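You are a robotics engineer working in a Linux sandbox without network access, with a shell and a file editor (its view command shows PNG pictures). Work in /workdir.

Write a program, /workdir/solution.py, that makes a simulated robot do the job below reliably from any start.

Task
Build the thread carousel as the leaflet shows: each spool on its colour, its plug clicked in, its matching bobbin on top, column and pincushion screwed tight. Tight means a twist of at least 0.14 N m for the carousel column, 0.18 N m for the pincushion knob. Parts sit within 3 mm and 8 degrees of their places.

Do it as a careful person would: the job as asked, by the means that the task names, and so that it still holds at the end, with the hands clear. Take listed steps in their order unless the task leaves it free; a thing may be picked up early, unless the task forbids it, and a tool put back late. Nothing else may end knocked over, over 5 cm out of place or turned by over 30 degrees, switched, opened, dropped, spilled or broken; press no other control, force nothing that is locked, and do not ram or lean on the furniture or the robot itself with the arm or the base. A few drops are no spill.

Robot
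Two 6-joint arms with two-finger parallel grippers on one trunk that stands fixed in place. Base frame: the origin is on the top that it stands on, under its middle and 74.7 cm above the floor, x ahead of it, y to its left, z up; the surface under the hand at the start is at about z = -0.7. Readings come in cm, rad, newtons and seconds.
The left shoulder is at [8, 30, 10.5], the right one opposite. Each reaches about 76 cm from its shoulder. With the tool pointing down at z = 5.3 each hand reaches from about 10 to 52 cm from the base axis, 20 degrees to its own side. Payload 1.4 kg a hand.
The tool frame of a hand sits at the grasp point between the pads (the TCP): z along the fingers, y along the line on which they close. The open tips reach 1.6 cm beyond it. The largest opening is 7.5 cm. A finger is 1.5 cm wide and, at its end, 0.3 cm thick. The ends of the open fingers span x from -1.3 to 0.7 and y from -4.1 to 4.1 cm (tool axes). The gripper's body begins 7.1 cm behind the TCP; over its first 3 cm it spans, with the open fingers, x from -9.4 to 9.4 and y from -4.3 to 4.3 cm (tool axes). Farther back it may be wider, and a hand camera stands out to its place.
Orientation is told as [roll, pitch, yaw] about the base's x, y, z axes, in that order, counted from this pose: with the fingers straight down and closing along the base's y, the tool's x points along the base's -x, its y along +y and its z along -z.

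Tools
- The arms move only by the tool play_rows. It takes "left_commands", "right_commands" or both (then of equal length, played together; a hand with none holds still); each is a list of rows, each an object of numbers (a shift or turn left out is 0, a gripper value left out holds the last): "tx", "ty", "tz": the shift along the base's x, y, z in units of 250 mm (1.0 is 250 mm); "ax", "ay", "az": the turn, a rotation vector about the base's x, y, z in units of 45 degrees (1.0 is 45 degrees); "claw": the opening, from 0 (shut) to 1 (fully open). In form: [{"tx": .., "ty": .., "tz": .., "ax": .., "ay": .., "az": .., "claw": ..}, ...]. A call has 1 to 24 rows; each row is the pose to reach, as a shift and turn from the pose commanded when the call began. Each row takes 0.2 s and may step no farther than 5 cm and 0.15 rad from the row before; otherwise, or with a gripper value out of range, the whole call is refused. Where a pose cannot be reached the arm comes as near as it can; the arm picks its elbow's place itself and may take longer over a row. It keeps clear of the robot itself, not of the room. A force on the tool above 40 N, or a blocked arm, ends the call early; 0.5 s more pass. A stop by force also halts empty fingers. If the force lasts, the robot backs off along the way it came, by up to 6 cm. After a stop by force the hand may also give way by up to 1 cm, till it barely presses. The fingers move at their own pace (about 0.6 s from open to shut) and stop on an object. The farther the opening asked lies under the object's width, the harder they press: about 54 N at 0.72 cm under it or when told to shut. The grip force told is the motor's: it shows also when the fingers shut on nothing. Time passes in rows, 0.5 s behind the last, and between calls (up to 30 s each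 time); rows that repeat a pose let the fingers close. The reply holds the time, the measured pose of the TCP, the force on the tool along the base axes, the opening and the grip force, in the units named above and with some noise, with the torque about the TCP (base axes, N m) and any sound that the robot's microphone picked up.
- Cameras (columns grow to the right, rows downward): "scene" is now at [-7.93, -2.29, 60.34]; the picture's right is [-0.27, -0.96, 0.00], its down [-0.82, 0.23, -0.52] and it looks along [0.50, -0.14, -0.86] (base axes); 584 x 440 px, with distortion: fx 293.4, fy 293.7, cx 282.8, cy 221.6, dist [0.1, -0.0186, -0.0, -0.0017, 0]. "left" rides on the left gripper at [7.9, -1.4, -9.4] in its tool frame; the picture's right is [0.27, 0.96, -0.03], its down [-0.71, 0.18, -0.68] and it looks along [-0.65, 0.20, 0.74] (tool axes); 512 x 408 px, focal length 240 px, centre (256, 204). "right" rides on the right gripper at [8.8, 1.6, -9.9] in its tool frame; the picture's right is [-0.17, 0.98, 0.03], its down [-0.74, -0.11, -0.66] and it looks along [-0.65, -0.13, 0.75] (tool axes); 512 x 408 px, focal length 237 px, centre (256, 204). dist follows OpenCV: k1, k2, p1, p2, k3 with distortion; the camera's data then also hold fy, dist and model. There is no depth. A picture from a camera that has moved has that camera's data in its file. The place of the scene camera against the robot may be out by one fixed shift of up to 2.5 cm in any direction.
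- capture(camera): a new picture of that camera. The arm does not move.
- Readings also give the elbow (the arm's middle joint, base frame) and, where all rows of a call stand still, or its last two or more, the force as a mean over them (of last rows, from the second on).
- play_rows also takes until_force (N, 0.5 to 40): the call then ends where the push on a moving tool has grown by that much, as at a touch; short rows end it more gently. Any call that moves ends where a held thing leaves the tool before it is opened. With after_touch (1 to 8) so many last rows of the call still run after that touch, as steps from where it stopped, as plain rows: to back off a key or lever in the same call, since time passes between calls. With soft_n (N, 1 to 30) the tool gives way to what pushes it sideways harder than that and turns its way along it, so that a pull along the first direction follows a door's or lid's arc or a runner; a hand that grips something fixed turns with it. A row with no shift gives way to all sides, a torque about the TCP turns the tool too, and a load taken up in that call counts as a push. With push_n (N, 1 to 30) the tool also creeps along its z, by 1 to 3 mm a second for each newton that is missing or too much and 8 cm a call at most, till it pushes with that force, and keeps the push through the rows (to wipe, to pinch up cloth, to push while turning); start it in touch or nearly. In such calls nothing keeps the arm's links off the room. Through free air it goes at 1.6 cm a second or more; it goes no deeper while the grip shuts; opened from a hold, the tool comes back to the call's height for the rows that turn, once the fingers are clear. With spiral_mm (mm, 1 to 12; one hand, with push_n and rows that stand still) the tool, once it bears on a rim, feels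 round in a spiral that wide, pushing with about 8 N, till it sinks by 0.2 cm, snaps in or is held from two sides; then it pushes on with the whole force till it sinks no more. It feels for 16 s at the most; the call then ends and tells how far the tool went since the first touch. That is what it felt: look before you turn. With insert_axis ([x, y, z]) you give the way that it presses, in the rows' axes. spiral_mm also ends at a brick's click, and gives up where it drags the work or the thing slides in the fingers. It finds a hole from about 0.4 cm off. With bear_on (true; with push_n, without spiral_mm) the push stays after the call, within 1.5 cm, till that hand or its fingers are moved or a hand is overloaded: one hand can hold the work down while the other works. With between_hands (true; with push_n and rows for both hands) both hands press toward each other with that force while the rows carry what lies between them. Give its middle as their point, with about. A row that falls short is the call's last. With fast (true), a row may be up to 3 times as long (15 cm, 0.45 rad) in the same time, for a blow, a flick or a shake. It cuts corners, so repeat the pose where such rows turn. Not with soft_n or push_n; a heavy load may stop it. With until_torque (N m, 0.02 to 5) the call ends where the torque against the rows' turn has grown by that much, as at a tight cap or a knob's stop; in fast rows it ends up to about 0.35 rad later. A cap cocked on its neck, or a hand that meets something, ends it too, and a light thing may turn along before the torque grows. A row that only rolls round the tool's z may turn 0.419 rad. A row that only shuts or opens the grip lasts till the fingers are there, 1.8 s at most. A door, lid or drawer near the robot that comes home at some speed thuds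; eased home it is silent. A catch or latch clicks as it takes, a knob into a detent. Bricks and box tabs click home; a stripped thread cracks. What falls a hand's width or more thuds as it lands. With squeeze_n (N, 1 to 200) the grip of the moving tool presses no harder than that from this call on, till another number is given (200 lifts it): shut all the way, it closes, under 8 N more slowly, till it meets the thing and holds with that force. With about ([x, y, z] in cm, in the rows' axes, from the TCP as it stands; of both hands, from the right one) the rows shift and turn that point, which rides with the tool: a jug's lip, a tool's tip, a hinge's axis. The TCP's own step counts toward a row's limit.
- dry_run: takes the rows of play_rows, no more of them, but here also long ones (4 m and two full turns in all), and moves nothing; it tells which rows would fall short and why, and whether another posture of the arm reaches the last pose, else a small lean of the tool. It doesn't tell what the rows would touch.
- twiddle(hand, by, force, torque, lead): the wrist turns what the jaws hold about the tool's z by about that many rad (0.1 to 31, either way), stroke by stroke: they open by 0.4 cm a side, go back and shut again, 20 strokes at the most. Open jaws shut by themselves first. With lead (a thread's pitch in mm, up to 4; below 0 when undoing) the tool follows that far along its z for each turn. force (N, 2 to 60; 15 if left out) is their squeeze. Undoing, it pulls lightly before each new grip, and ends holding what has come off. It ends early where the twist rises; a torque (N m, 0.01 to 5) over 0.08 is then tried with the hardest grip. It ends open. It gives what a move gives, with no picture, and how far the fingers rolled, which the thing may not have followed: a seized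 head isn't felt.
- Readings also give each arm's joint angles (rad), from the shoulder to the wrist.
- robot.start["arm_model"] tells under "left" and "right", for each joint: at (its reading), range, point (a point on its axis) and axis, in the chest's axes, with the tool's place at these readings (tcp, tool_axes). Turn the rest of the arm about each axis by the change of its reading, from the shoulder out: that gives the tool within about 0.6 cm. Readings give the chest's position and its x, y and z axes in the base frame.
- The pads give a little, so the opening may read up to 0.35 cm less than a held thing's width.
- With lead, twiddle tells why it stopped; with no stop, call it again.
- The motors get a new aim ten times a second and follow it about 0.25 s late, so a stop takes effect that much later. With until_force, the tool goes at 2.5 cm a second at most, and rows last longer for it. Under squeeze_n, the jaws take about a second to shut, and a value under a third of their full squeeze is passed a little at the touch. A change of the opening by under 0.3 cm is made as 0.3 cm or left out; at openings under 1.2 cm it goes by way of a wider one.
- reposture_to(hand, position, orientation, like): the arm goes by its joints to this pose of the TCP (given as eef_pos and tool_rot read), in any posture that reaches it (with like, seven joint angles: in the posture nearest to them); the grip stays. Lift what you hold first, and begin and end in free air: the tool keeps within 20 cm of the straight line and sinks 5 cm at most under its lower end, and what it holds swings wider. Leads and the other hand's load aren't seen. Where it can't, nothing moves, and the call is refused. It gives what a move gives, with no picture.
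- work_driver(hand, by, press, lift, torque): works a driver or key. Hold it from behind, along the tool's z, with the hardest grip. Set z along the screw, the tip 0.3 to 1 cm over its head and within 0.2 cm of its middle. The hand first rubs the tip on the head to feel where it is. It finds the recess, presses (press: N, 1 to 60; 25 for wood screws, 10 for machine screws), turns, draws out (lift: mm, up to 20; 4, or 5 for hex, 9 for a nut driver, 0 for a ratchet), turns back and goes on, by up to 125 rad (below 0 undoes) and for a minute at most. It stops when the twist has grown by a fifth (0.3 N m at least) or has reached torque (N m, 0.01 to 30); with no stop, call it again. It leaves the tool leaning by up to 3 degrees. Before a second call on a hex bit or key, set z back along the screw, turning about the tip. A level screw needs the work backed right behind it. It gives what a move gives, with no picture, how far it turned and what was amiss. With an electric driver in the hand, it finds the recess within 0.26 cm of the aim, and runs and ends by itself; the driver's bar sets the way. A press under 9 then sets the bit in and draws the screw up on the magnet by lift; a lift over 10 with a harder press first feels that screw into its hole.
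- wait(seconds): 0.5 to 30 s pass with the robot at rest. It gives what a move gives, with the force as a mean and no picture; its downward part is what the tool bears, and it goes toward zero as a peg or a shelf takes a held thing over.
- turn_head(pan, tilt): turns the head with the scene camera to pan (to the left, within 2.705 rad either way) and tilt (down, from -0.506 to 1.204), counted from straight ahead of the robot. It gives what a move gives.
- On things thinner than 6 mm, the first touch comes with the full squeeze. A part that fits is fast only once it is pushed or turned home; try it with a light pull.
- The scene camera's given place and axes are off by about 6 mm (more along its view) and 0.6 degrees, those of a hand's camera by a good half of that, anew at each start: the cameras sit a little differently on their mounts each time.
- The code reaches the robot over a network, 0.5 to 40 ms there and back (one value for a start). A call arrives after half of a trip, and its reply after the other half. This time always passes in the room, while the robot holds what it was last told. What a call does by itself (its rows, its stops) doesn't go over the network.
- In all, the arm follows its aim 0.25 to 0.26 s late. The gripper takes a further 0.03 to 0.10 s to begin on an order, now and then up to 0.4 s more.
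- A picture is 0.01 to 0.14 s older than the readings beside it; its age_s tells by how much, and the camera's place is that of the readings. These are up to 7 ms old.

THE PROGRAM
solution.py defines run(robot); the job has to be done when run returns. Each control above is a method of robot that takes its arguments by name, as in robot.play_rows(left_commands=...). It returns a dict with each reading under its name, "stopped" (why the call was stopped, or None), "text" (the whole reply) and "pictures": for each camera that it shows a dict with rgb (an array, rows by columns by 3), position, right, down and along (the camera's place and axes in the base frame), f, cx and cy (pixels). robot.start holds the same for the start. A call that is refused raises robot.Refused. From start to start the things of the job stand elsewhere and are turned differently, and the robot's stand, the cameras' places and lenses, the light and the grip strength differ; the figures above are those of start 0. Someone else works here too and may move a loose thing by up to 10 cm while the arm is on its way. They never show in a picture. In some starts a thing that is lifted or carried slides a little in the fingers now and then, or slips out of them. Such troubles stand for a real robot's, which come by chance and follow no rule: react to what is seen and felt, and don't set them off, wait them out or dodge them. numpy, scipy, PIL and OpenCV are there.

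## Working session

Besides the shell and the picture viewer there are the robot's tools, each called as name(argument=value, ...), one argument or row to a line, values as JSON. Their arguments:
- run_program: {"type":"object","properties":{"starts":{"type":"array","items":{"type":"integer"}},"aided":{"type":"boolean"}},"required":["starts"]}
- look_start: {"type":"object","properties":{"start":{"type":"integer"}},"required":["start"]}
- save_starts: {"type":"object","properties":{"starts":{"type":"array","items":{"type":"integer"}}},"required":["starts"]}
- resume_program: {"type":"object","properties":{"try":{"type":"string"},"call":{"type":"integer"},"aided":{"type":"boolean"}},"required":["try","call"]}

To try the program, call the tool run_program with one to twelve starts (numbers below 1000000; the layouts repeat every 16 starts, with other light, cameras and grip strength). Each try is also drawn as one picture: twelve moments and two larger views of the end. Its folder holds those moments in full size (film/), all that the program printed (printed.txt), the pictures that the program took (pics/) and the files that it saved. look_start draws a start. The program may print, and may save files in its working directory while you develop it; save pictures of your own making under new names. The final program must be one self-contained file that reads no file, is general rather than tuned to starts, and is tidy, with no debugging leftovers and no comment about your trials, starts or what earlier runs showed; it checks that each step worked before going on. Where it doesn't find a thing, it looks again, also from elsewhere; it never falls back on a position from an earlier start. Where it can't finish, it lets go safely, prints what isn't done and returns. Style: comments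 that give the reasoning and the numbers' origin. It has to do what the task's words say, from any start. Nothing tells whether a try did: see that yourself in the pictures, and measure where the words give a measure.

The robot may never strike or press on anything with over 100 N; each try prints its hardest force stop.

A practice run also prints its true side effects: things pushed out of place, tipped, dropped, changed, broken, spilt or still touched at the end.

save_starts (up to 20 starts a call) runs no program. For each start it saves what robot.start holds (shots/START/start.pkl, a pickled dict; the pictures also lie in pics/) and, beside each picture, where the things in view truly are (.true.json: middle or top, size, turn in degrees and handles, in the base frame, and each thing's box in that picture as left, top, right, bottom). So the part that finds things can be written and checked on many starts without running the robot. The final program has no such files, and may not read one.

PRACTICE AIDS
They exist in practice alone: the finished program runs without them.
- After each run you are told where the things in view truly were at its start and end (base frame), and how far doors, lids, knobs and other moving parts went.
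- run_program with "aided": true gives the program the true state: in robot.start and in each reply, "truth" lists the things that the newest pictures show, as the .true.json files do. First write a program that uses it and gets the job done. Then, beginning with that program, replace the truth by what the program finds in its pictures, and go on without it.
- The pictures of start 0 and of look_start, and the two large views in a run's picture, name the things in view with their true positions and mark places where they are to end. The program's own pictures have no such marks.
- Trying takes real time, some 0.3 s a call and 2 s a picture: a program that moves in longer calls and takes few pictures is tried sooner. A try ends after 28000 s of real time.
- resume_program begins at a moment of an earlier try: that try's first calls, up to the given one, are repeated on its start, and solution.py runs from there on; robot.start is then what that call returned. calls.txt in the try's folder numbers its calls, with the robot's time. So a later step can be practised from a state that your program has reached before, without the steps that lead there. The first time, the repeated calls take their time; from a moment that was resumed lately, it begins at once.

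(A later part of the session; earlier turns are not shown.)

View /workdir/tmp/m.png

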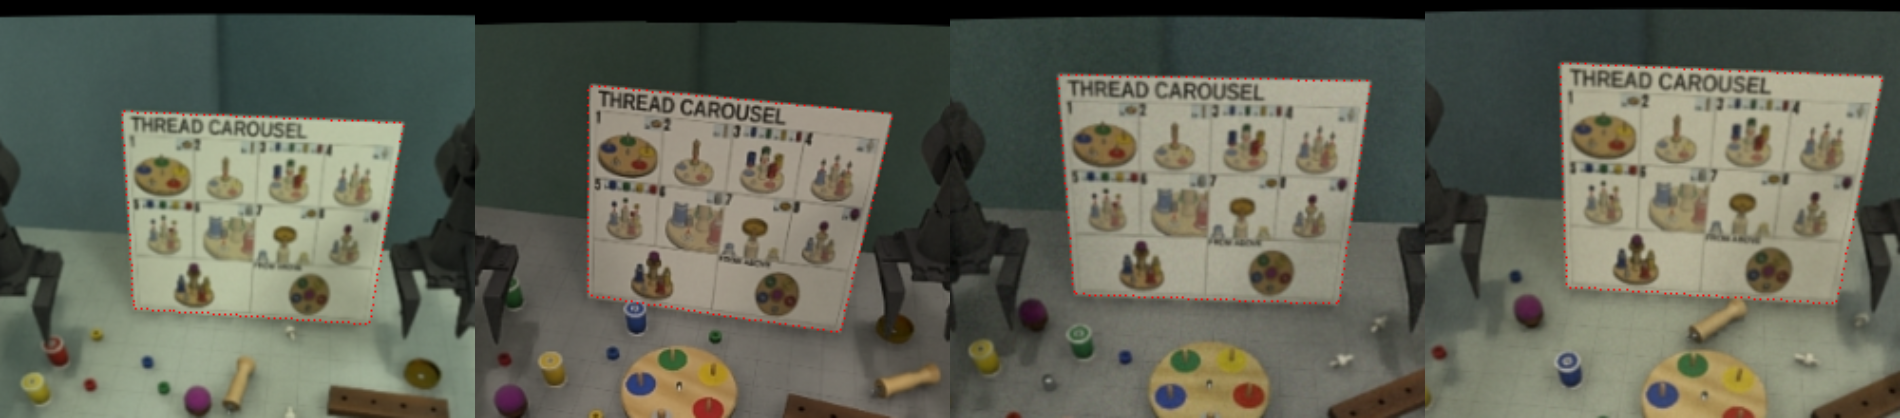

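```bash
cd /workdir && ls -la . src dev runs && cat src/00_head.py src/10_shapes.py
```

```text
.:
total 44
drwxr-xr-x  9 agent agent 4096 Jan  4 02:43 .
drwxr-xr-x 22 root  root  4096 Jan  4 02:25 ..
drwxr-xr-x  2 agent agent 4096 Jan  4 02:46 dev
drwxr-xr-x  2 agent agent 4096 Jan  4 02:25 pics
drwxr-xr-x  6 agent agent 4096 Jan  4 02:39 runs
drwxr-xr-x 28 agent agent 4096 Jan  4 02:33 shots
-rw-r--r--  1 agent agent 7621 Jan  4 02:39 solution.py
drwxr-xr-x  2 agent agent 4096 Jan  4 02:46 src
drwxr-xr-x  3 agent agent 4096 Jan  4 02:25 start0
drwxr-xr-x  2 agent agent 4096 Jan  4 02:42 tmp

dev:
total 52
drwxr-xr-x 2 agent agent 4096 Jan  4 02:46 .
drwxr-xr-x 9 agent agent 4096 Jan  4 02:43 ..
-rw-r--r-- 1 agent agent 1379 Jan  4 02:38 an1.py
-rw-r--r-- 1 agent agent 3094 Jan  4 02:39 arm0.py
-rw-r--r-- 1 agent agent 1500 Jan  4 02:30 base0.py
-rw-r--r-- 1 agent agent 2335 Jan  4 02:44 fitfinger.py
-rw-r--r-- 1 agent agent 1041 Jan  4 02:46 fitleaf.py
-rw-r--r-- 1 agent agent 4605 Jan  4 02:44 fitparts.py
-rw-r--r-- 1 agent agent 3545 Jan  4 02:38 grid0.py
-rw-r--r-- 1 agent agent 2362 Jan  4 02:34 kin0.py
-rw-r--r-- 1 agent agent 1144 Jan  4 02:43 lib.py
-rwxr-xr-x 1 agent agent 1017 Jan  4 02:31 mont.py

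runs:
total 24
drwxr-xr-x 6 agent agent 4096 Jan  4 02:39 .
drwxr-xr-x 9 agent agent 4096 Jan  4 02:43 ..
drwxr-xr-x 3 agent agent 4096 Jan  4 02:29 002_start1
drwxr-xr-x 4 agent agent 4096 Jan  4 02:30 003_start10
drwxr-xr-x 4 agent agent 4096 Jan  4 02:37 005_start10
drwxr-xr-x 4 agent agent 4096 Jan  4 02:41 006_start10

src:
total 56
drwxr-xr-x 2 agent agent  4096 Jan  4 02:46 .
drwxr-xr-x 9 agent agent  4096 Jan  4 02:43 ..
-rw-r--r-- 1 agent agent  3242 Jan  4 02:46 00_head.py
-rw-r--r-- 1 agent agent  6249 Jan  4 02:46 10_shapes.py
-rw-r--r-- 1 agent agent 12142 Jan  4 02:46 20_view.py
-rw-r--r-- 1 agent agent  7368 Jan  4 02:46 30_kin.py
-rw-r--r-- 1 agent agent 13634 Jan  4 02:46 40_arm.py
"""Builds the thread carousel: column, spools, plugs, bobbins, thimble, dish, pincushion knob."""
import itertools

import cv2
import numpy as np
from scipy.optimize import least_squares
from scipy.spatial import ConvexHull
from scipy.spatial.transform import Rotation

EX, EY, EZ = np.eye(3)
DOWN = np.diag([-1.0, 1.0, -1.0])  # the tool's axes with the fingers straight down
DEG = np.pi / 180


# ---------------------------------------------------------------- geometry

def turn(vector):
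    return cv2.Rodrigues(np.asarray(vector, float))[0]


def turn_of(matrix):
    return Rotation.from_matrix(matrix).as_rotvec()


def norm(v):
    return np.linalg.norm(v, axis=-1)


def unit(v):
    v = np.asarray(v, float)
    return v / np.maximum(norm(v), 1e-12)[..., None]


def wrap(angle):
    return (angle + np.pi) % (2 * np.pi) - np.pi


def heading(angle):
    return np.stack([np.cos(angle), np.sin(angle), 0 * angle], -1)


def swing(a, b):
    """The smallest rotation that takes direction a to direction b."""
    axis = np.cross(a, b)
    angle = np.arctan2(norm(axis), a @ b)
    return turn(unit(axis if norm(axis) > 1e-9 else np.cross(a, [0.6, 0.64, 0.48])) * angle)


class Pose:
    """A place p and axes R (as columns); a @ b chains poses, a(points) maps points."""

    def __init__(self, p=(0, 0, 0), R=np.eye(3)):
        self.p, self.R = np.array(p, float), np.array(R, float)

    def __matmul__(self, other):
        return Pose(self(other.p), self.R @ other.R)

    def __call__(self, points):
        return np.asarray(points) @ self.R.T + self.p

    @property
    def inv(self):
        return Pose(-self.p @ self.R, self.R.T)

    @property
    def axis(self):
        return self.R[:, 2]

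    def shifted(self, shift):
        return Pose(self.p + shift, self.R)

    def turned(self, vector, about):
        R = turn(vector)
        return Pose(about + R @ (self.p - about), R @ self.R)

    def toward(self, other, share):
        return Pose(self.p + share * (other.p - self.p), turn(share * turn_of(other.R @ self.R.T)) @ self.R)

    def angle_to(self, other):
        return np.arccos(np.clip((np.sum(self.R * other.R) - 1) / 2, -1, 1))


def lattice(reach, step, a=EX, b=EY):
    """Shifts in the plane of a and b, within reach of zero."""
    ticks = np.arange(-int(reach / step), int(reach / step) + 1) * step
    u, v = (m.reshape(-1, 1) for m in np.meshgrid(ticks, ticks))
    shifts = u * a + v * b
    return shifts[norm(shifts) <= reach + 1e-9]


def chain(corners, step):
    """Points along a line of corners, and the line's direction at each."""
    points, tangents = [], []
    corners = np.asarray(corners, float)
    for a, b in zip(corners, corners[1:]):
        n = max(1, round(norm(b - a) / step))
        points.append(a + np.outer((np.arange(n) + 0.5) / n, b - a))
        tangents.append(np.tile(unit(b - a), (n, 1)))
    return np.vstack(points), np.vstack(tangents)


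def ring(centre, radius, step):
    angles = np.linspace(0, 2 * np.pi, max(8, round(2 * np.pi * radius / step)), endpoint=False)
    return centre + radius * heading(angles), heading(angles + np.pi / 2)


def joined(outlines):
    points, tangents = zip(*outlines)
    return np.vstack(points), np.vstack(tangents)


class Solid:
    """A box, or with two half sizes a cylinder along z, for clearance checks."""

    def __init__(self, pose, *half):
        self.pose, self.half = pose, np.array(half, float)

    @classmethod
    def rod(cls, a, b, radius):
        return cls(Pose((a + b) / 2, swing(EZ, unit(b - a))), radius, norm(b - a) / 2 + 0.8 * radius)

    def distance(self, points):
        local = (points - self.pose.p) @ self.pose.R
        if len(self.half) == 2:
            local = np.stack([np.hypot(local[..., 0], local[..., 1]), local[..., 2]], -1)
        over = np.abs(local) - self.half
        return norm(np.maximum(over, 0)) + np.minimum(over.max(-1), 0)

    def corners(self):
        if len(self.half) == 2:
            return self.pose(np.vstack([ring(end * self.half[1] * EZ, self.half[0], 0.4)[0] for end in (1, -1)]))
        return self.pose(np.array(list(itertools.product((1, -1), repeat=3))) * self.half)


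# ---------------------------------------------------------------- the things' shapes
# All sizes are in cm, measured in hand-camera pictures against the mat's grid.

class Wire:
    """A shape whose outline is a fixed set of lines."""

    def __init__(self, outlines, least_seen=0.5):
        self.lines = joined(outlines)
        self.least_seen = least_seen  # scores are taken over at least this share of the outline

    def outline(self, eye, grain):
        return self.lines


class Lathe:
    """A turned part: (radius, height) corners from its foot up, and the circles that show as edges.

    Its frame has z along the axis, upward as it is fitted, and its origin half way up.
    """
    least_seen = 0.6

    def __init__(self, profile, circles, hollow=None):
        self.height = profile[-1][1]
        self.profile = np.array(profile, float) - [0, self.height / 2]
        self.circles = np.array(circles, float) - [0, self.height / 2]
        self.hollow = hollow  # a circle that is seen through the open top
        self.radius = self.profile[:, 0].max()
        self.levels = self.profile[:, 1] + 1e-6 * np.arange(len(profile))

    def at(self, height):
        """The point of the axis at a height over the foot."""
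        return (height - self.height / 2) * EZ

    def radius_at(self, z):
        return np.interp(z, self.levels, self.profile[:, 0], left=0, right=0)

    def solids(self, pose):
        """One cylinder for each stretch between the profile's shoulders."""
        change = np.diff(self.profile, axis=0)
        cuts = 1 + np.nonzero((change[:, 1] == 0) & (np.abs(change[:, 0]) > 0.3))[0]
        return [Solid(pose @ Pose(EZ * (part[0, 1] + part[-1, 1]) / 2), part[:, 0].max(), np.ptp(part[:, 1]) / 2)
                for part in np.split(self.profile, cuts)]

    def outline(self, eye, grain):
        step = max(2 * grain, (self.height + 2 * self.radius) / 70)
        lines = [ring(z * EZ, r, step) for r, z in self.circles]
        bearing, away = np.arctan2(eye[1], eye[0]), max(norm(eye[:2]), 1e-6)
        for (r0, z0), (r1, z1) in zip(self.profile, self.profile[1:]):
            if z1 > z0 and r0 > 0:  # a cone's contour: the two lines along which its face is edge-on to the eye
                cosine = (r0 + (r1 - r0) * (eye[2] - z0) / (z1 - z0)) / away
                for side in (1, -1) if abs(cosine) < 1 else ():
                    out = heading(bearing + side * np.arccos(cosine))
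                    lines.append(chain([r0 * out + z0 * EZ, r1 * out + z1 * EZ], step))
        points, tangents = joined(lines)
        way = points[:, None] + unit(eye - points)[:, None] * np.geomspace(0.06, self.height + self.radius, 22)[:, None]
        seen = (norm(way[..., :2]) > self.radius_at(way[..., 2]) - 0.02).all(1)
        lines = [(points[seen], tangents[seen])]
        if self.hollow and eye[2] > 0.6 * away:
            lines.append(ring(self.at(self.hollow[1]), self.hollow[0], step / 2))
        return joined(lines)


class Bar:
    """A rectangular block with its length along z."""
    least_seen = 0.5

    def __init__(self, *size):
        self.half = np.array(size) / 2
        self.height, self.radius = size[2], max(size[:2]) / 2

    def radius_at(self, z):
        return self.half[:2].min() + 0 * z

    def solids(self, pose):
        return [Solid(pose, *self.half)]

    def outline(self, eye, grain):
        lines = []
        for along, a, b in ((0, 1, 2), (1, 2, 0), (2, 0, 1)):
            for sa, sb in itertools.product((1, -1), repeat=2):
                if sa * eye[a] > self.half[a] or sb * eye[b] > self.half[b]:
                    middle = sa * np.eye(3)[a] + sb * np.eye(3)[b]
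                    lines.append(chain([(middle + end * np.eye(3)[along]) * self.half for end in (1, -1)], 0.4))
        return joined(lines)


SPOOL = Lathe([(1.65, 0), (1.65, 0.33), (1.53, 0.33), (1.53, 4.17), (1.65, 4.17), (1.65, 4.5)],
              [(1.65, 0), (1.53, 0.33), (1.65, 4.17), (1.65, 4.5), (1.43, 4.5), (0.62, 4.5), (0.43, 4.5)])
BOBBIN = Lathe([(0, 0), (0, 0.09), (0.95, 0.09), (0.95, 1.08), (0, 1.08), (0, 1.17)],  # its flanges are clear
               [(0.95, 0.09), (0.95, 1.08), (0.4, 1.08)])
PLUG = Lathe([(0.16, 0), (0.34, 0.3), (0.34, 1.46), (0.85, 1.46), (0.85, 2.42), (0.24, 2.42), (0.24, 3.5), (0.1, 3.7)],
             [(0.16, 0), (0.85, 1.46), (0.85, 2.42), (0.1, 3.7)])
THIMBLE = Lathe([(0.99, 0), (0.72, 2.0)], [(0.99, 0), (0.72, 2.0)])
DISH = Lathe([(2.89, 0), (2.89, 1.4)], [(2.89, 0), (2.89, 1.4), (2.62, 1.4)], hollow=(0.45, 0.4))
COLUMN = Lathe([(1.6, 0), (1.6, 0.47), (0.91, 2.4), (1.25, 4.2), (1.25, 7.58), (1.49, 8.36), (1.49, 8.8), (0.36, 8.8),
                (0.36, 10.25)], [(1.6, 0), (1.49, 8.8), (0.36, 10.25)])
KNOB = Lathe([(1.19, 0), (1.19, 1.71), (2.09, 1.71), (2.09, 2.81), (2.13, 3.1), (2.06, 3.61), (1.85, 4.09), (1.5, 4.48),
              (1.05, 4.77), (0.3, 4.95)], [(1.19, 0), (2.09, 1.71), (2.09, 2.81)])
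BLOCK = Bar(2.0, 4.5, 18.0)

# The base, with its origin on the mat: five posts on painted discs, the thimble's peg on its x axis.
BASE_RADIUS, DECK, PIN_TOP, PEG_TOP, STUD_TOP = 8.4, 2.0, 4.4, 3.6, 3.15
POSTS = 5.6 * heading(np.arange(5) * 72 * DEG) + DECK * EZ
BASE = Wire([ring(POSTS[0], 1.39, 0.2), ring(1.7 * EZ, BASE_RADIUS, 0.6)] + [ring(p, 2.18, 0.2) for p in POSTS[1:]], 0.25)
```

```bash
cd /workdir && cat src/20_view.py src/30_kin.py
```

```text
# ---------------------------------------------------------------- pictures

FAR = 999.0


def sample(image, uv, mode=cv2.INTER_LINEAR):
    """An image's values at pixel places of any shape; zero outside it."""
    flat = uv.reshape(-1, uv.shape[-2] if uv.ndim > 1 else 1, 2).astype(np.float32)
    return cv2.remap(image, flat, None, mode).reshape(uv.shape[:-1] + image.shape[2:])


class View:
    """One picture with the camera's pose, and the fitting of known outlines to its edges."""

    def __init__(self, picture):
        self.rgb = np.asarray(picture['rgb'])
        self.f = picture['f']
        self.centre = np.array([picture['cx'], picture['cy']]) - 0.5  # counted from the first pixel's middle
        self.pose = Pose(picture['position'], Rotation.from_matrix(
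            np.array([picture['right'], picture['down'], picture['along']]).T).as_matrix())
        if 'dist' in picture:
            lens = np.array([[self.f, 0, self.centre[0]], [0, picture['fy'], self.centre[1]], [0, 0, 1]])
            plain = lens.copy()
            plain[1, 1] = self.f
            self.rgb = cv2.undistort(self.rgb, lens, np.asarray(picture['dist'], float), None, plain)
        self.image = cv2.GaussianBlur(self.rgb.astype(np.float32), (0, 0), 0.7)
        self.sight = np.zeros(self.rgb.shape[:2], np.float32)  # how far each pixel sees before something is in the way
        self.sight[3:-3, 3:-3] = FAR
        self.anchored = False
        # Edges as doubled-angle vectors: an outline scores where edges run along it, and clutter cancels.
        # Their length saturates at about 2 % contrast a pixel, so that a part in shadow counts in full.
        gy, gx = np.gradient(self.image, axis=(0, 1))
        field = np.dstack([(gx * gx - gy * gy).mean(2), 2 * (gx * gy).mean(2)])
        faint = 0.8 + 0.016 * cv2.blur(self.image.mean(2), (5, 5))
        self.edges = field / (norm(field) + faint ** 2)[..., None]
        self.blurred = {0: self.edges}

    def project(self, points):
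        local = (np.asarray(points) - self.pose.p) @ self.pose.R
        return self.centre + self.f * local[..., :2] / np.maximum(local[..., 2:], 0.05)

    def rays(self, uv):
        """Directions through pixels, in the camera's own axes."""
        return np.concatenate([(uv - self.centre) / self.f, np.ones(uv.shape[:-1] + (1,))], -1)

    def on_plane(self, uv, height):
        d = self.rays(uv) @ self.pose.R.T
        return self.pose.p + d * (height - self.pose.p[2]) / np.minimum(d[..., 2:], -1e-3)

    def grain(self, point):
        """The size of a pixel at a point, in cm."""
        return max((point - self.pose.p) @ self.pose.axis, 1.0) / self.f

    def shows(self, points):
        depth = (points - self.pose.p) @ self.pose.axis
        return (depth > 1) & (depth < sample(self.sight, self.project(points), cv2.INTER_NEAREST))

    def patch(self, points, grow=2):
        """The pixels that the hull of some points covers."""
        mask = np.zeros(self.sight.shape, np.uint8)
        points = points[(points - self.pose.p) @ self.pose.axis > 1]
        if len(points) > 2:
            hull = cv2.convexHull(np.round(self.project(points)).astype(np.int32))
            cv2.fillConvexPoly(mask, hull, 1)
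            cv2.polylines(mask, [hull], True, 1, 2 * grow + 1)
        return mask > 0

    def screen(self, points, depth=None):
        """Notes that a body with these corners hides what is behind it."""
        mask = self.patch(points, 1)
        depth = depth or ((points - self.pose.p) @ self.pose.axis).max() + 1
        self.sight[mask] = np.minimum(self.sight[mask], depth)

    def trace(self, shape, pose):
        """A shape's outline: its points in space and in the picture, and the picture's normals to it."""
        points, tangents = shape.outline(pose.inv(self.pose.p), self.grain(pose.p))
        points, tangents = pose(points), tangents @ pose.R.T
        uv = self.project(points)
        along = unit(self.project(points + 0.01 * tangents) - uv)
        return points, uv, along[:, ::-1] * [1, -1]

    def scores(self, shape, pose, shifts=np.zeros((1, 3)), blur=0):
        """How well the outline lies on edges at each shift of the pose: near 0 by chance, 1 at best."""
        points, _, n = self.trace(shape, pose)
        if len(points) < 8:
            return np.zeros(len(shifts))
        if len(shifts) > 1:
            every = len(points) // 120 + 1
            points, n = points[::every], n[::every]
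        if blur not in self.blurred:
            self.blurred[blur] = cv2.GaussianBlur(self.edges, (0, 0), blur)
        points = points + shifts[:, None]
        found, seen = sample(self.blurred[blur], self.project(points)), self.shows(points)
        agree = found[..., 0] * (n[:, 0] ** 2 - n[:, 1] ** 2) + found[..., 1] * 2 * n[:, 0] * n[:, 1]
        return (agree * seen).sum(1) / np.maximum(seen.sum(1), shape.least_seen * len(points))

    def search(self, shape, poses, shifts, blur=0):
        """Each pose at its best shift with its score, the best first."""
        results = []
        for pose in poses:
            scores = self.scores(shape, pose, shifts, blur)
            results.append((scores.max(), pose.shifted(shifts[scores.argmax()])))
        return sorted(results, key=lambda result: -result[0])

    def nearest_edges(self, uv, normals, reach):
        """How far along each normal the most likely edge lies (pixels), and how much it counts."""
        t = np.arange(-reach - 1, reach + 1.1, 0.5)
        profile = sample(self.image, uv[:, None] + t[:, None] * normals[:, None])
        slope = np.sqrt(((profile[:, 2:] - profile[:, :-2]) ** 2).mean(2))
        before, here, after, t = slope[:, :-2], slope[:, 1:-1], slope[:, 2:], t[2:-2]
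        faint = 1.2 + 0.025 * profile.mean((1, 2))[:, None]
        worth = (here >= before) * (here > after) * here ** 2 / (here ** 2 + faint ** 2)
        pick = np.arange(len(uv)), (worth * here ** 0.3 * np.exp(-0.5 * (t / (0.7 * reach)) ** 2)).argmax(1)
        bend = np.minimum(before[pick] - 2 * here[pick] + after[pick], -1e-6)
        offset = t[pick[1]] + np.clip(0.25 * (before[pick] - after[pick]) / bend, -0.25, 0.25)
        return offset, worth[pick]


def fit(views, shape, pose, spread, prior=None, axes=np.eye(3), reaches=(3, 2, 1.5, 1.5)):
    """Moves a pose until the shape's outline lies on the edges of the views.

    spread says how far the pose may be from the prior: three shifts (cm) and three turns (rad), in the given axes.
    """
    prior = prior or pose
    stiff = np.diag(1 / np.square(np.maximum(spread, 1e-4)))
    for reach in reaches:
        H = stiff.copy()
        g = stiff @ np.r_[(prior.p - pose.p) @ axes, turn_of(prior.R @ pose.R.T) @ axes]
        for view in views:
            points, uv, normals = view.trace(shape, pose)
            if len(points) < 8:
                continue
            offset, worth = view.nearest_edges(uv, normals, reach)
            # Cauchy weights; neighbouring points share their errors, so each counts as good to a pixel only.
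            weight = view.shows(points) * worth / (1 + (offset / (0.35 * reach)) ** 2)
            local = (points - view.pose.p) @ view.pose.R
            depth = np.maximum(local[:, 2:], 0.05)
            pull = np.c_[normals, -(normals * local[:, :2] / depth).sum(1)] * view.f / depth @ view.pose.R.T
            J = np.c_[pull @ axes, np.cross(points - pose.p, pull) @ axes]
            H += J.T @ (J * weight[:, None])
            g += J.T @ (weight * offset)
        step = np.linalg.solve(H, g)
        pose = Pose(pose.p + axes @ step[:3], turn(axes @ step[3:]) @ pose.R)
    return pose


# The mat is ruled in 5 cm squares. Its lines give a hand camera's true pose to about 0.2 mm and 0.1 degrees,
# which the arm's readings cannot. So the world frame is the mat's: axes along the lines, z = 0 on its face.
CELL = 5.0


def strokes_of(rgb):
    """The faint straight dark lines of a picture, as pairs of pixel places."""
    grey = np.log(rgb.astype(np.float32).mean(2) + 5)
    fine = cv2.GaussianBlur(grey, (0, 0), 1.3)
    box = np.ones((9, 9), np.uint8)
    calm = (cv2.dilate(fine, box) - cv2.erode(fine, box) < 0.22) & (fine > np.percentile(fine, 70) - 0.75)
    gy, gx = np.gradient(fine - cv2.GaussianBlur(grey, (0, 0), 4))
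    (gxy, gxx), gyy = np.gradient(gx), np.gradient(gy, axis=0)
    across = 0.5 * np.arctan2(2 * gxy, gxx - gyy)
    bend = (gxx + gyy) / 2 + np.hypot((gxx - gyy) / 2, gxy)
    nx, ny = np.cos(across), np.sin(across)
    off = -(gx * nx + gy * ny) / np.maximum(bend, 1e-9)
    valley = calm & (np.abs(off) < 0.75) & (bend > max(3 * np.median(np.abs(gxx[calm])), 4e-4))
    pieces = []
    for angle in np.arange(8) * np.pi / 8:  # one direction at a time, so that crossing lines stay apart
        mask = valley & (np.abs(ny * np.cos(angle) - nx * np.sin(angle)) < 0.42)
        _, labels, stats, _ = cv2.connectedComponentsWithStats(mask.astype(np.uint8))
        ys, xs = np.nonzero(mask)
        label = labels[ys, xs]
        pieces += [(ys[label == k], xs[label == k]) for k in 1 + np.nonzero(stats[1:, cv2.CC_STAT_AREA] >= 14)[0]]
    used, strokes = np.zeros(grey.shape, bool), []
    for y, x in sorted(pieces, key=lambda piece: -len(piece[0])):
        if used[y, x].mean() > 0.2:
            continue
        uv = np.c_[x + off[y, x] * nx[y, x], y + off[y, x] * ny[y, x]]
        variance, directions = np.linalg.eigh(np.cov(uv.T))
        if variance[0] < 0.35 and variance[1] > 12:
            used[y, x] = True
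            strokes.append(uv.mean(0) + np.outer([-1, 1], directions[:, 1]) * np.sqrt(variance[1]))
    return np.array(strokes).reshape(-1, 2, 2)


def pose_on_grid(view):
    """The camera's pose from the mat's lines, taken in the square nearest to view.pose; None if they don't tell."""
    strokes = strokes_of(view.rgb)
    if len(strokes) < 10:
        return None
    rays, length = view.rays(strokes), norm(strokes[:, 0] - strokes[:, 1])
    # First the turn alone: the plane through the camera and a line holds the mat's x or y direction.
    planes, R = unit(np.cross(rays[:, 0], rays[:, 1])), view.pose.R
    for slack in (0.15, 0.1, 0.06, 0.03, 0.02, 0.01, 0.01, 0.005):
        normal = planes @ R.T
        along = (np.abs(normal[:, 1]) < np.abs(normal[:, 0])).astype(int)
        miss, J = normal[np.arange(len(along)), along], np.cross(normal, np.eye(3)[along])
        sigma = np.hypot(slack, 0.3 / length)
        weight = length / (sigma + miss ** 2 / sigma) ** 2
        R = turn(-np.linalg.solve(J.T @ (J * weight[:, None]) + 100 * np.eye(3), J.T @ (miss * weight))) @ R
    middle = rays.mean(1) @ R.T
    keep = (np.abs(miss) < 2.5 * sigma) & (middle[:, 2] < -0.2)
    rays, length, middle, across = rays[keep], length[keep], middle[keep], 1 - along[keep]
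    if min(np.sum(across == 0), np.sum(across == 1)) < 3:
        return None
    # Then the height at which the lines are 5 cm apart, and their phase.
    each = np.arange(len(across))
    slant = -middle[each, across] / middle[:, 2]
    heights = view.pose.p[2] + np.arange(-2.5, 2.5, 0.03)
    waves = np.exp(2j * np.pi / CELL * np.outer(heights, slant)) * length
    phases = np.array([waves[:, across == k].sum(1) for k in (0, 1)])
    best = np.abs(phases).sum(0).argmax()
    near = view.pose.p[:2]
    p = np.r_[near + wrap(-np.angle(phases[:, best]) - 2 * np.pi * near / CELL) * CELL / 2 / np.pi, heights[best]]
    line = np.round((p[across] + slant * p[2]) / CELL) * CELL

    def misses(x):
        eye = p + x[:3]
        plane = (np.eye(3)[across] * eye[2] + np.outer(line - eye[across], EZ)) @ turn(x[3:]) @ R
        scale = view.f / norm(plane[:, :2]) * np.sqrt(length / 20)
        return (np.einsum('ijk,ik->ij', rays, plane) * scale[:, None]).ravel()

    result = least_squares(misses, np.zeros(6), loss='cauchy', f_scale=0.3, max_nfev=15)
    good = np.abs(result.fun).reshape(-1, 2).max(1) < 0.7
    doubt = 0.25 * np.sqrt(np.diag(np.linalg.inv(result.jac.T @ result.jac + 1e-6 * np.eye(6)))[:3].sum())
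    if good.sum() < max(9, 0.5 * len(good)) or doubt > 0.12:
        return None
    return Pose(p + result.x[:3], turn(result.x[3:]) @ R)


# ---------------------------------------------------------------- the robot's geometry

class Chain:
    """An arm's kinematics in the base frame, for many postures at once.

    A posture is (bearing, shoulder, elbow, wrist, side tilt, roll): the joint readings, but counted from the
    geometric zero and in one sense for both arms. Shoulder, elbow and wrist add up to the hand's pitch.
    """

    def __init__(self, model, chest):
        real = [0, 1, 3, 4, 5, 6]  # the model's third joint is a dummy
        points, axes = np.array(model['point'])[real] + chest, np.array(model['axis'])[real]
        tool = Pose(np.array(model['tcp']) + chest, Rotation.from_matrix(np.array(model['tool_axes']).T).as_matrix())
        hub = points[5] + tool.axis * ((points[4] - points[5]) @ tool.axis)  # where the last two axes meet
        self.foot = points[0] * [1, 1, 0]
        self.hand = (tool.p - hub) @ tool.R
        out = unit((hub - self.foot) * [1, 1, 0])
        flat = [complex((p - self.foot) @ out, p[2]) for p in (*points[1:4], hub)]
        self.shoulder, self.lengths = flat[0], np.abs(np.diff(flat))
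        across = np.cross(EZ, out)
        sense = np.sign((axes * [EZ, across, across, across, out, tool.axis]).sum(1))
        ends = (np.array(model['range'])[real] - np.array(model['at'])[real, None]) * sense[:, None]
        self.low, self.high = self.posture(tool.p, tool.R) + np.sort(ends).T
        self.low[2] = 0.3  # an elbow straighter than this hardly steers the reach
        self.low[4], self.high[4] = -1.3, 1.3  # beyond this, wrist and roll are nearly the same axis

    def posture(self, p, R):
        upper, fore, wrist = self.lengths
        hub, z = p - R @ self.hand - self.foot, R[..., 2]
        bearing = np.arctan2(hub[..., 1], hub[..., 0])
        out = heading(bearing)
        pitch = np.arctan2(-(z * out).sum(-1), -z[..., 2])
        side = np.arcsin(np.clip((z * heading(bearing + np.pi / 2)).sum(-1), -1, 1))
        hinge = out * np.cos(pitch)[..., None] - EZ * np.sin(pitch)[..., None]
        roll = np.arctan2((R[..., 1] * hinge).sum(-1), -(R[..., 0] * hinge).sum(-1))
        span = norm(hub[..., :2]) + 1j * hub[..., 2] + 1j * wrist * np.exp(-1j * pitch) - self.shoulder
        elbow = np.arccos(np.clip((np.abs(span) ** 2 - upper ** 2 - fore ** 2) / (2 * upper * fore), -1, 1))
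        shoulder = -np.angle(span) - np.angle(upper + fore * np.exp(1j * elbow))
        return np.stack([bearing, shoulder, elbow, pitch - shoulder - elbow, side, roll], -1)

    def margin(self, posture):
        """How far the nearest joint is from its end (rad); below zero the posture can't be taken."""
        return np.minimum(posture - self.low, self.high - posture).min(-1)

    def joints(self, posture):
        """The places of shoulder, elbow, wrist and hub."""
        links = self.lengths * np.exp(-1j * np.cumsum(posture[..., 1:4], -1)) * [1, 1, -1j]
        flat = self.shoulder + np.cumsum(np.concatenate([0 * links[..., :1], links], -1), -1)
        return self.foot + flat.real[..., None] * heading(posture[..., :1]) + flat.imag[..., None] * EZ

    def hinge(self, posture):
        """The axis of the side tilt."""
        pitch = posture[..., 1:4].sum(-1)[..., None]
        return heading(posture[..., 0]) * np.cos(pitch) - EZ * np.sin(pitch)

    def tool(self, posture):
        angles = np.stack([posture[..., 0], posture[..., 1:4].sum(-1), posture[..., 4]], -1)
        R = Rotation.from_euler('ZYX', angles).as_matrix() @ DOWN @ Rotation.from_rotvec(posture[..., 5:] * EZ).as_matrix()
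        return self.joints(posture)[..., 3, :] + R @ self.hand, R

    def jacobian(self, posture, point):
        """For each joint, the shift of a point on the hand and the hand's turn, per rad."""
        across = heading(posture[0] + np.pi / 2)
        axes = np.array([EZ, across, across, across, self.hinge(posture), self.tool(posture)[1][:, 2]])
        pivots = np.vstack([self.foot, self.joints(posture)[[0, 1, 2, 3, 3]]])
        return np.c_[np.cross(axes, point - pivots), axes]


WIDEST, TIP = 7.5, 1.6  # the largest opening; how far the tips reach beyond the TCP
# A finger in tool axes, y counted outward from its pad: the outline that its own camera sees, and three cross-sections.
FINGER_OUTLINE = np.array([(-4.67, 0.19, -3), (-0.75, 0, 1.57), (0.5, 0, 1.6), (0.57, 0.26, 1.62), (0.57, 0.91, -1.85),
                           (0.68, 2.5, -4.1)])
FINGER = np.array([[(-0.75, 0, TIP), (0.52, 0, TIP), (0.57, 0.28, TIP), (-0.75, 0.28, TIP)],
                   [(-3.7, 0.14, -1.85), (0.52, 0, -1.85), (0.57, 0.91, -1.85), (-3.7, 0.9, -1.85)],
                   [(-8.6, 0.35, -7.1), (1.0, 0, -7.1), (1.0, 4.3, -6.5), (-8.6, 3.4, -7.1)]])
RAIL = np.array(list(itertools.product((-9.4, 1.4), (-5.0, 5.0), (-7.0, -10.1))))  # the gripper's body


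def pair(points, gap):
    """Points of one finger, on both fingers at an opening."""
    return [(points + EY * gap / 2) * [1, side, 1] for side in (1, -1)]


class HandShape:
    """The gripper at one opening: convex pieces, and balls (x, y, z, radius) over its surface and its camera."""

    def __init__(self, gap, camera):
        fingers = pair(FINGER, gap)
        pieces = [finger[k:k + 2].reshape(-1, 3) for finger in fingers for k in (0, 1)] + [RAIL]
        self.faces = [np.unique(ConvexHull(piece).equations.round(5), axis=0) for piece in pieces]
        lines = [(RAIL[[0, 2, 6, 4, 0]], 1.4), (RAIL[[1, 3, 7, 5, 1]], 2.5)]
        lines += [([(-8, y, -7), (0, y, -7)], 1.6) for y in (-3.3, -1.6, 0, 1.6, 3.3)]
        for finger in fingers:
            lines += [(finger[:, k], 1.1) for k in range(4)]
            lines += [(share * finger[:, 2] + (1 - share) * finger[:, 3], 1.6) for share in (0.33, 0.67)]
        points = np.vstack([RAIL] + [f.reshape(-1, 3) for f in fingers] + [chain(*line)[0] for line in lines])
        lens = camera.p - 1.2 * camera.axis
        balls = [(*lens, 2.4), (-8.3, 0, -11, 2.5)] + [(-4.4, 0, z, 3.3) for z in (-11, -14, -17)]
        balls += [(*p, 1.1) for p in chain([lens, (-2, 0, -12.5)], 1.5)[0]]
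        self.balls = np.vstack([np.c_[points, np.zeros(len(points))], balls])
        self.camera, self.depths = camera, None

    def distance(self, points):
        pieces = [(points @ faces[:, :3].T + faces[:, 3]).max(-1) for faces in self.faces]
        return np.min(pieces + [norm(points - ball[:3]) - ball[3] for ball in self.balls if ball[3] > 0], 0)

    def sight(self, view):
        """For each pixel of the hand's own camera, the depth at which it meets the gripper."""
        if self.depths is None:
            height, width = view.sight.shape
            rays = (view.rays(np.mgrid[0.5:width:2, 0.5:height:2].T) @ self.camera.R.T).astype(np.float32)
            depths = np.full(rays.shape[:2], FAR, np.float32)
            for faces in self.faces:
                rate = rays @ faces[:, :3].T.astype(np.float32) + 1e-9
                meets = -(faces[:, :3] @ self.camera.p + faces[:, 3]).astype(np.float32) / rate
                enters, leaves = np.where(rate < 0, meets, 0).max(2), np.where(rate > 0, meets, FAR).min(2)
                depths = np.minimum(depths, np.where(enters < leaves, enters + 0.15, FAR))
            self.depths = cv2.erode(depths, np.ones((3, 3), np.uint8))
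        return cv2.resize(self.depths, view.sight.shape[::-1], interpolation=cv2.INTER_NEAREST)
```

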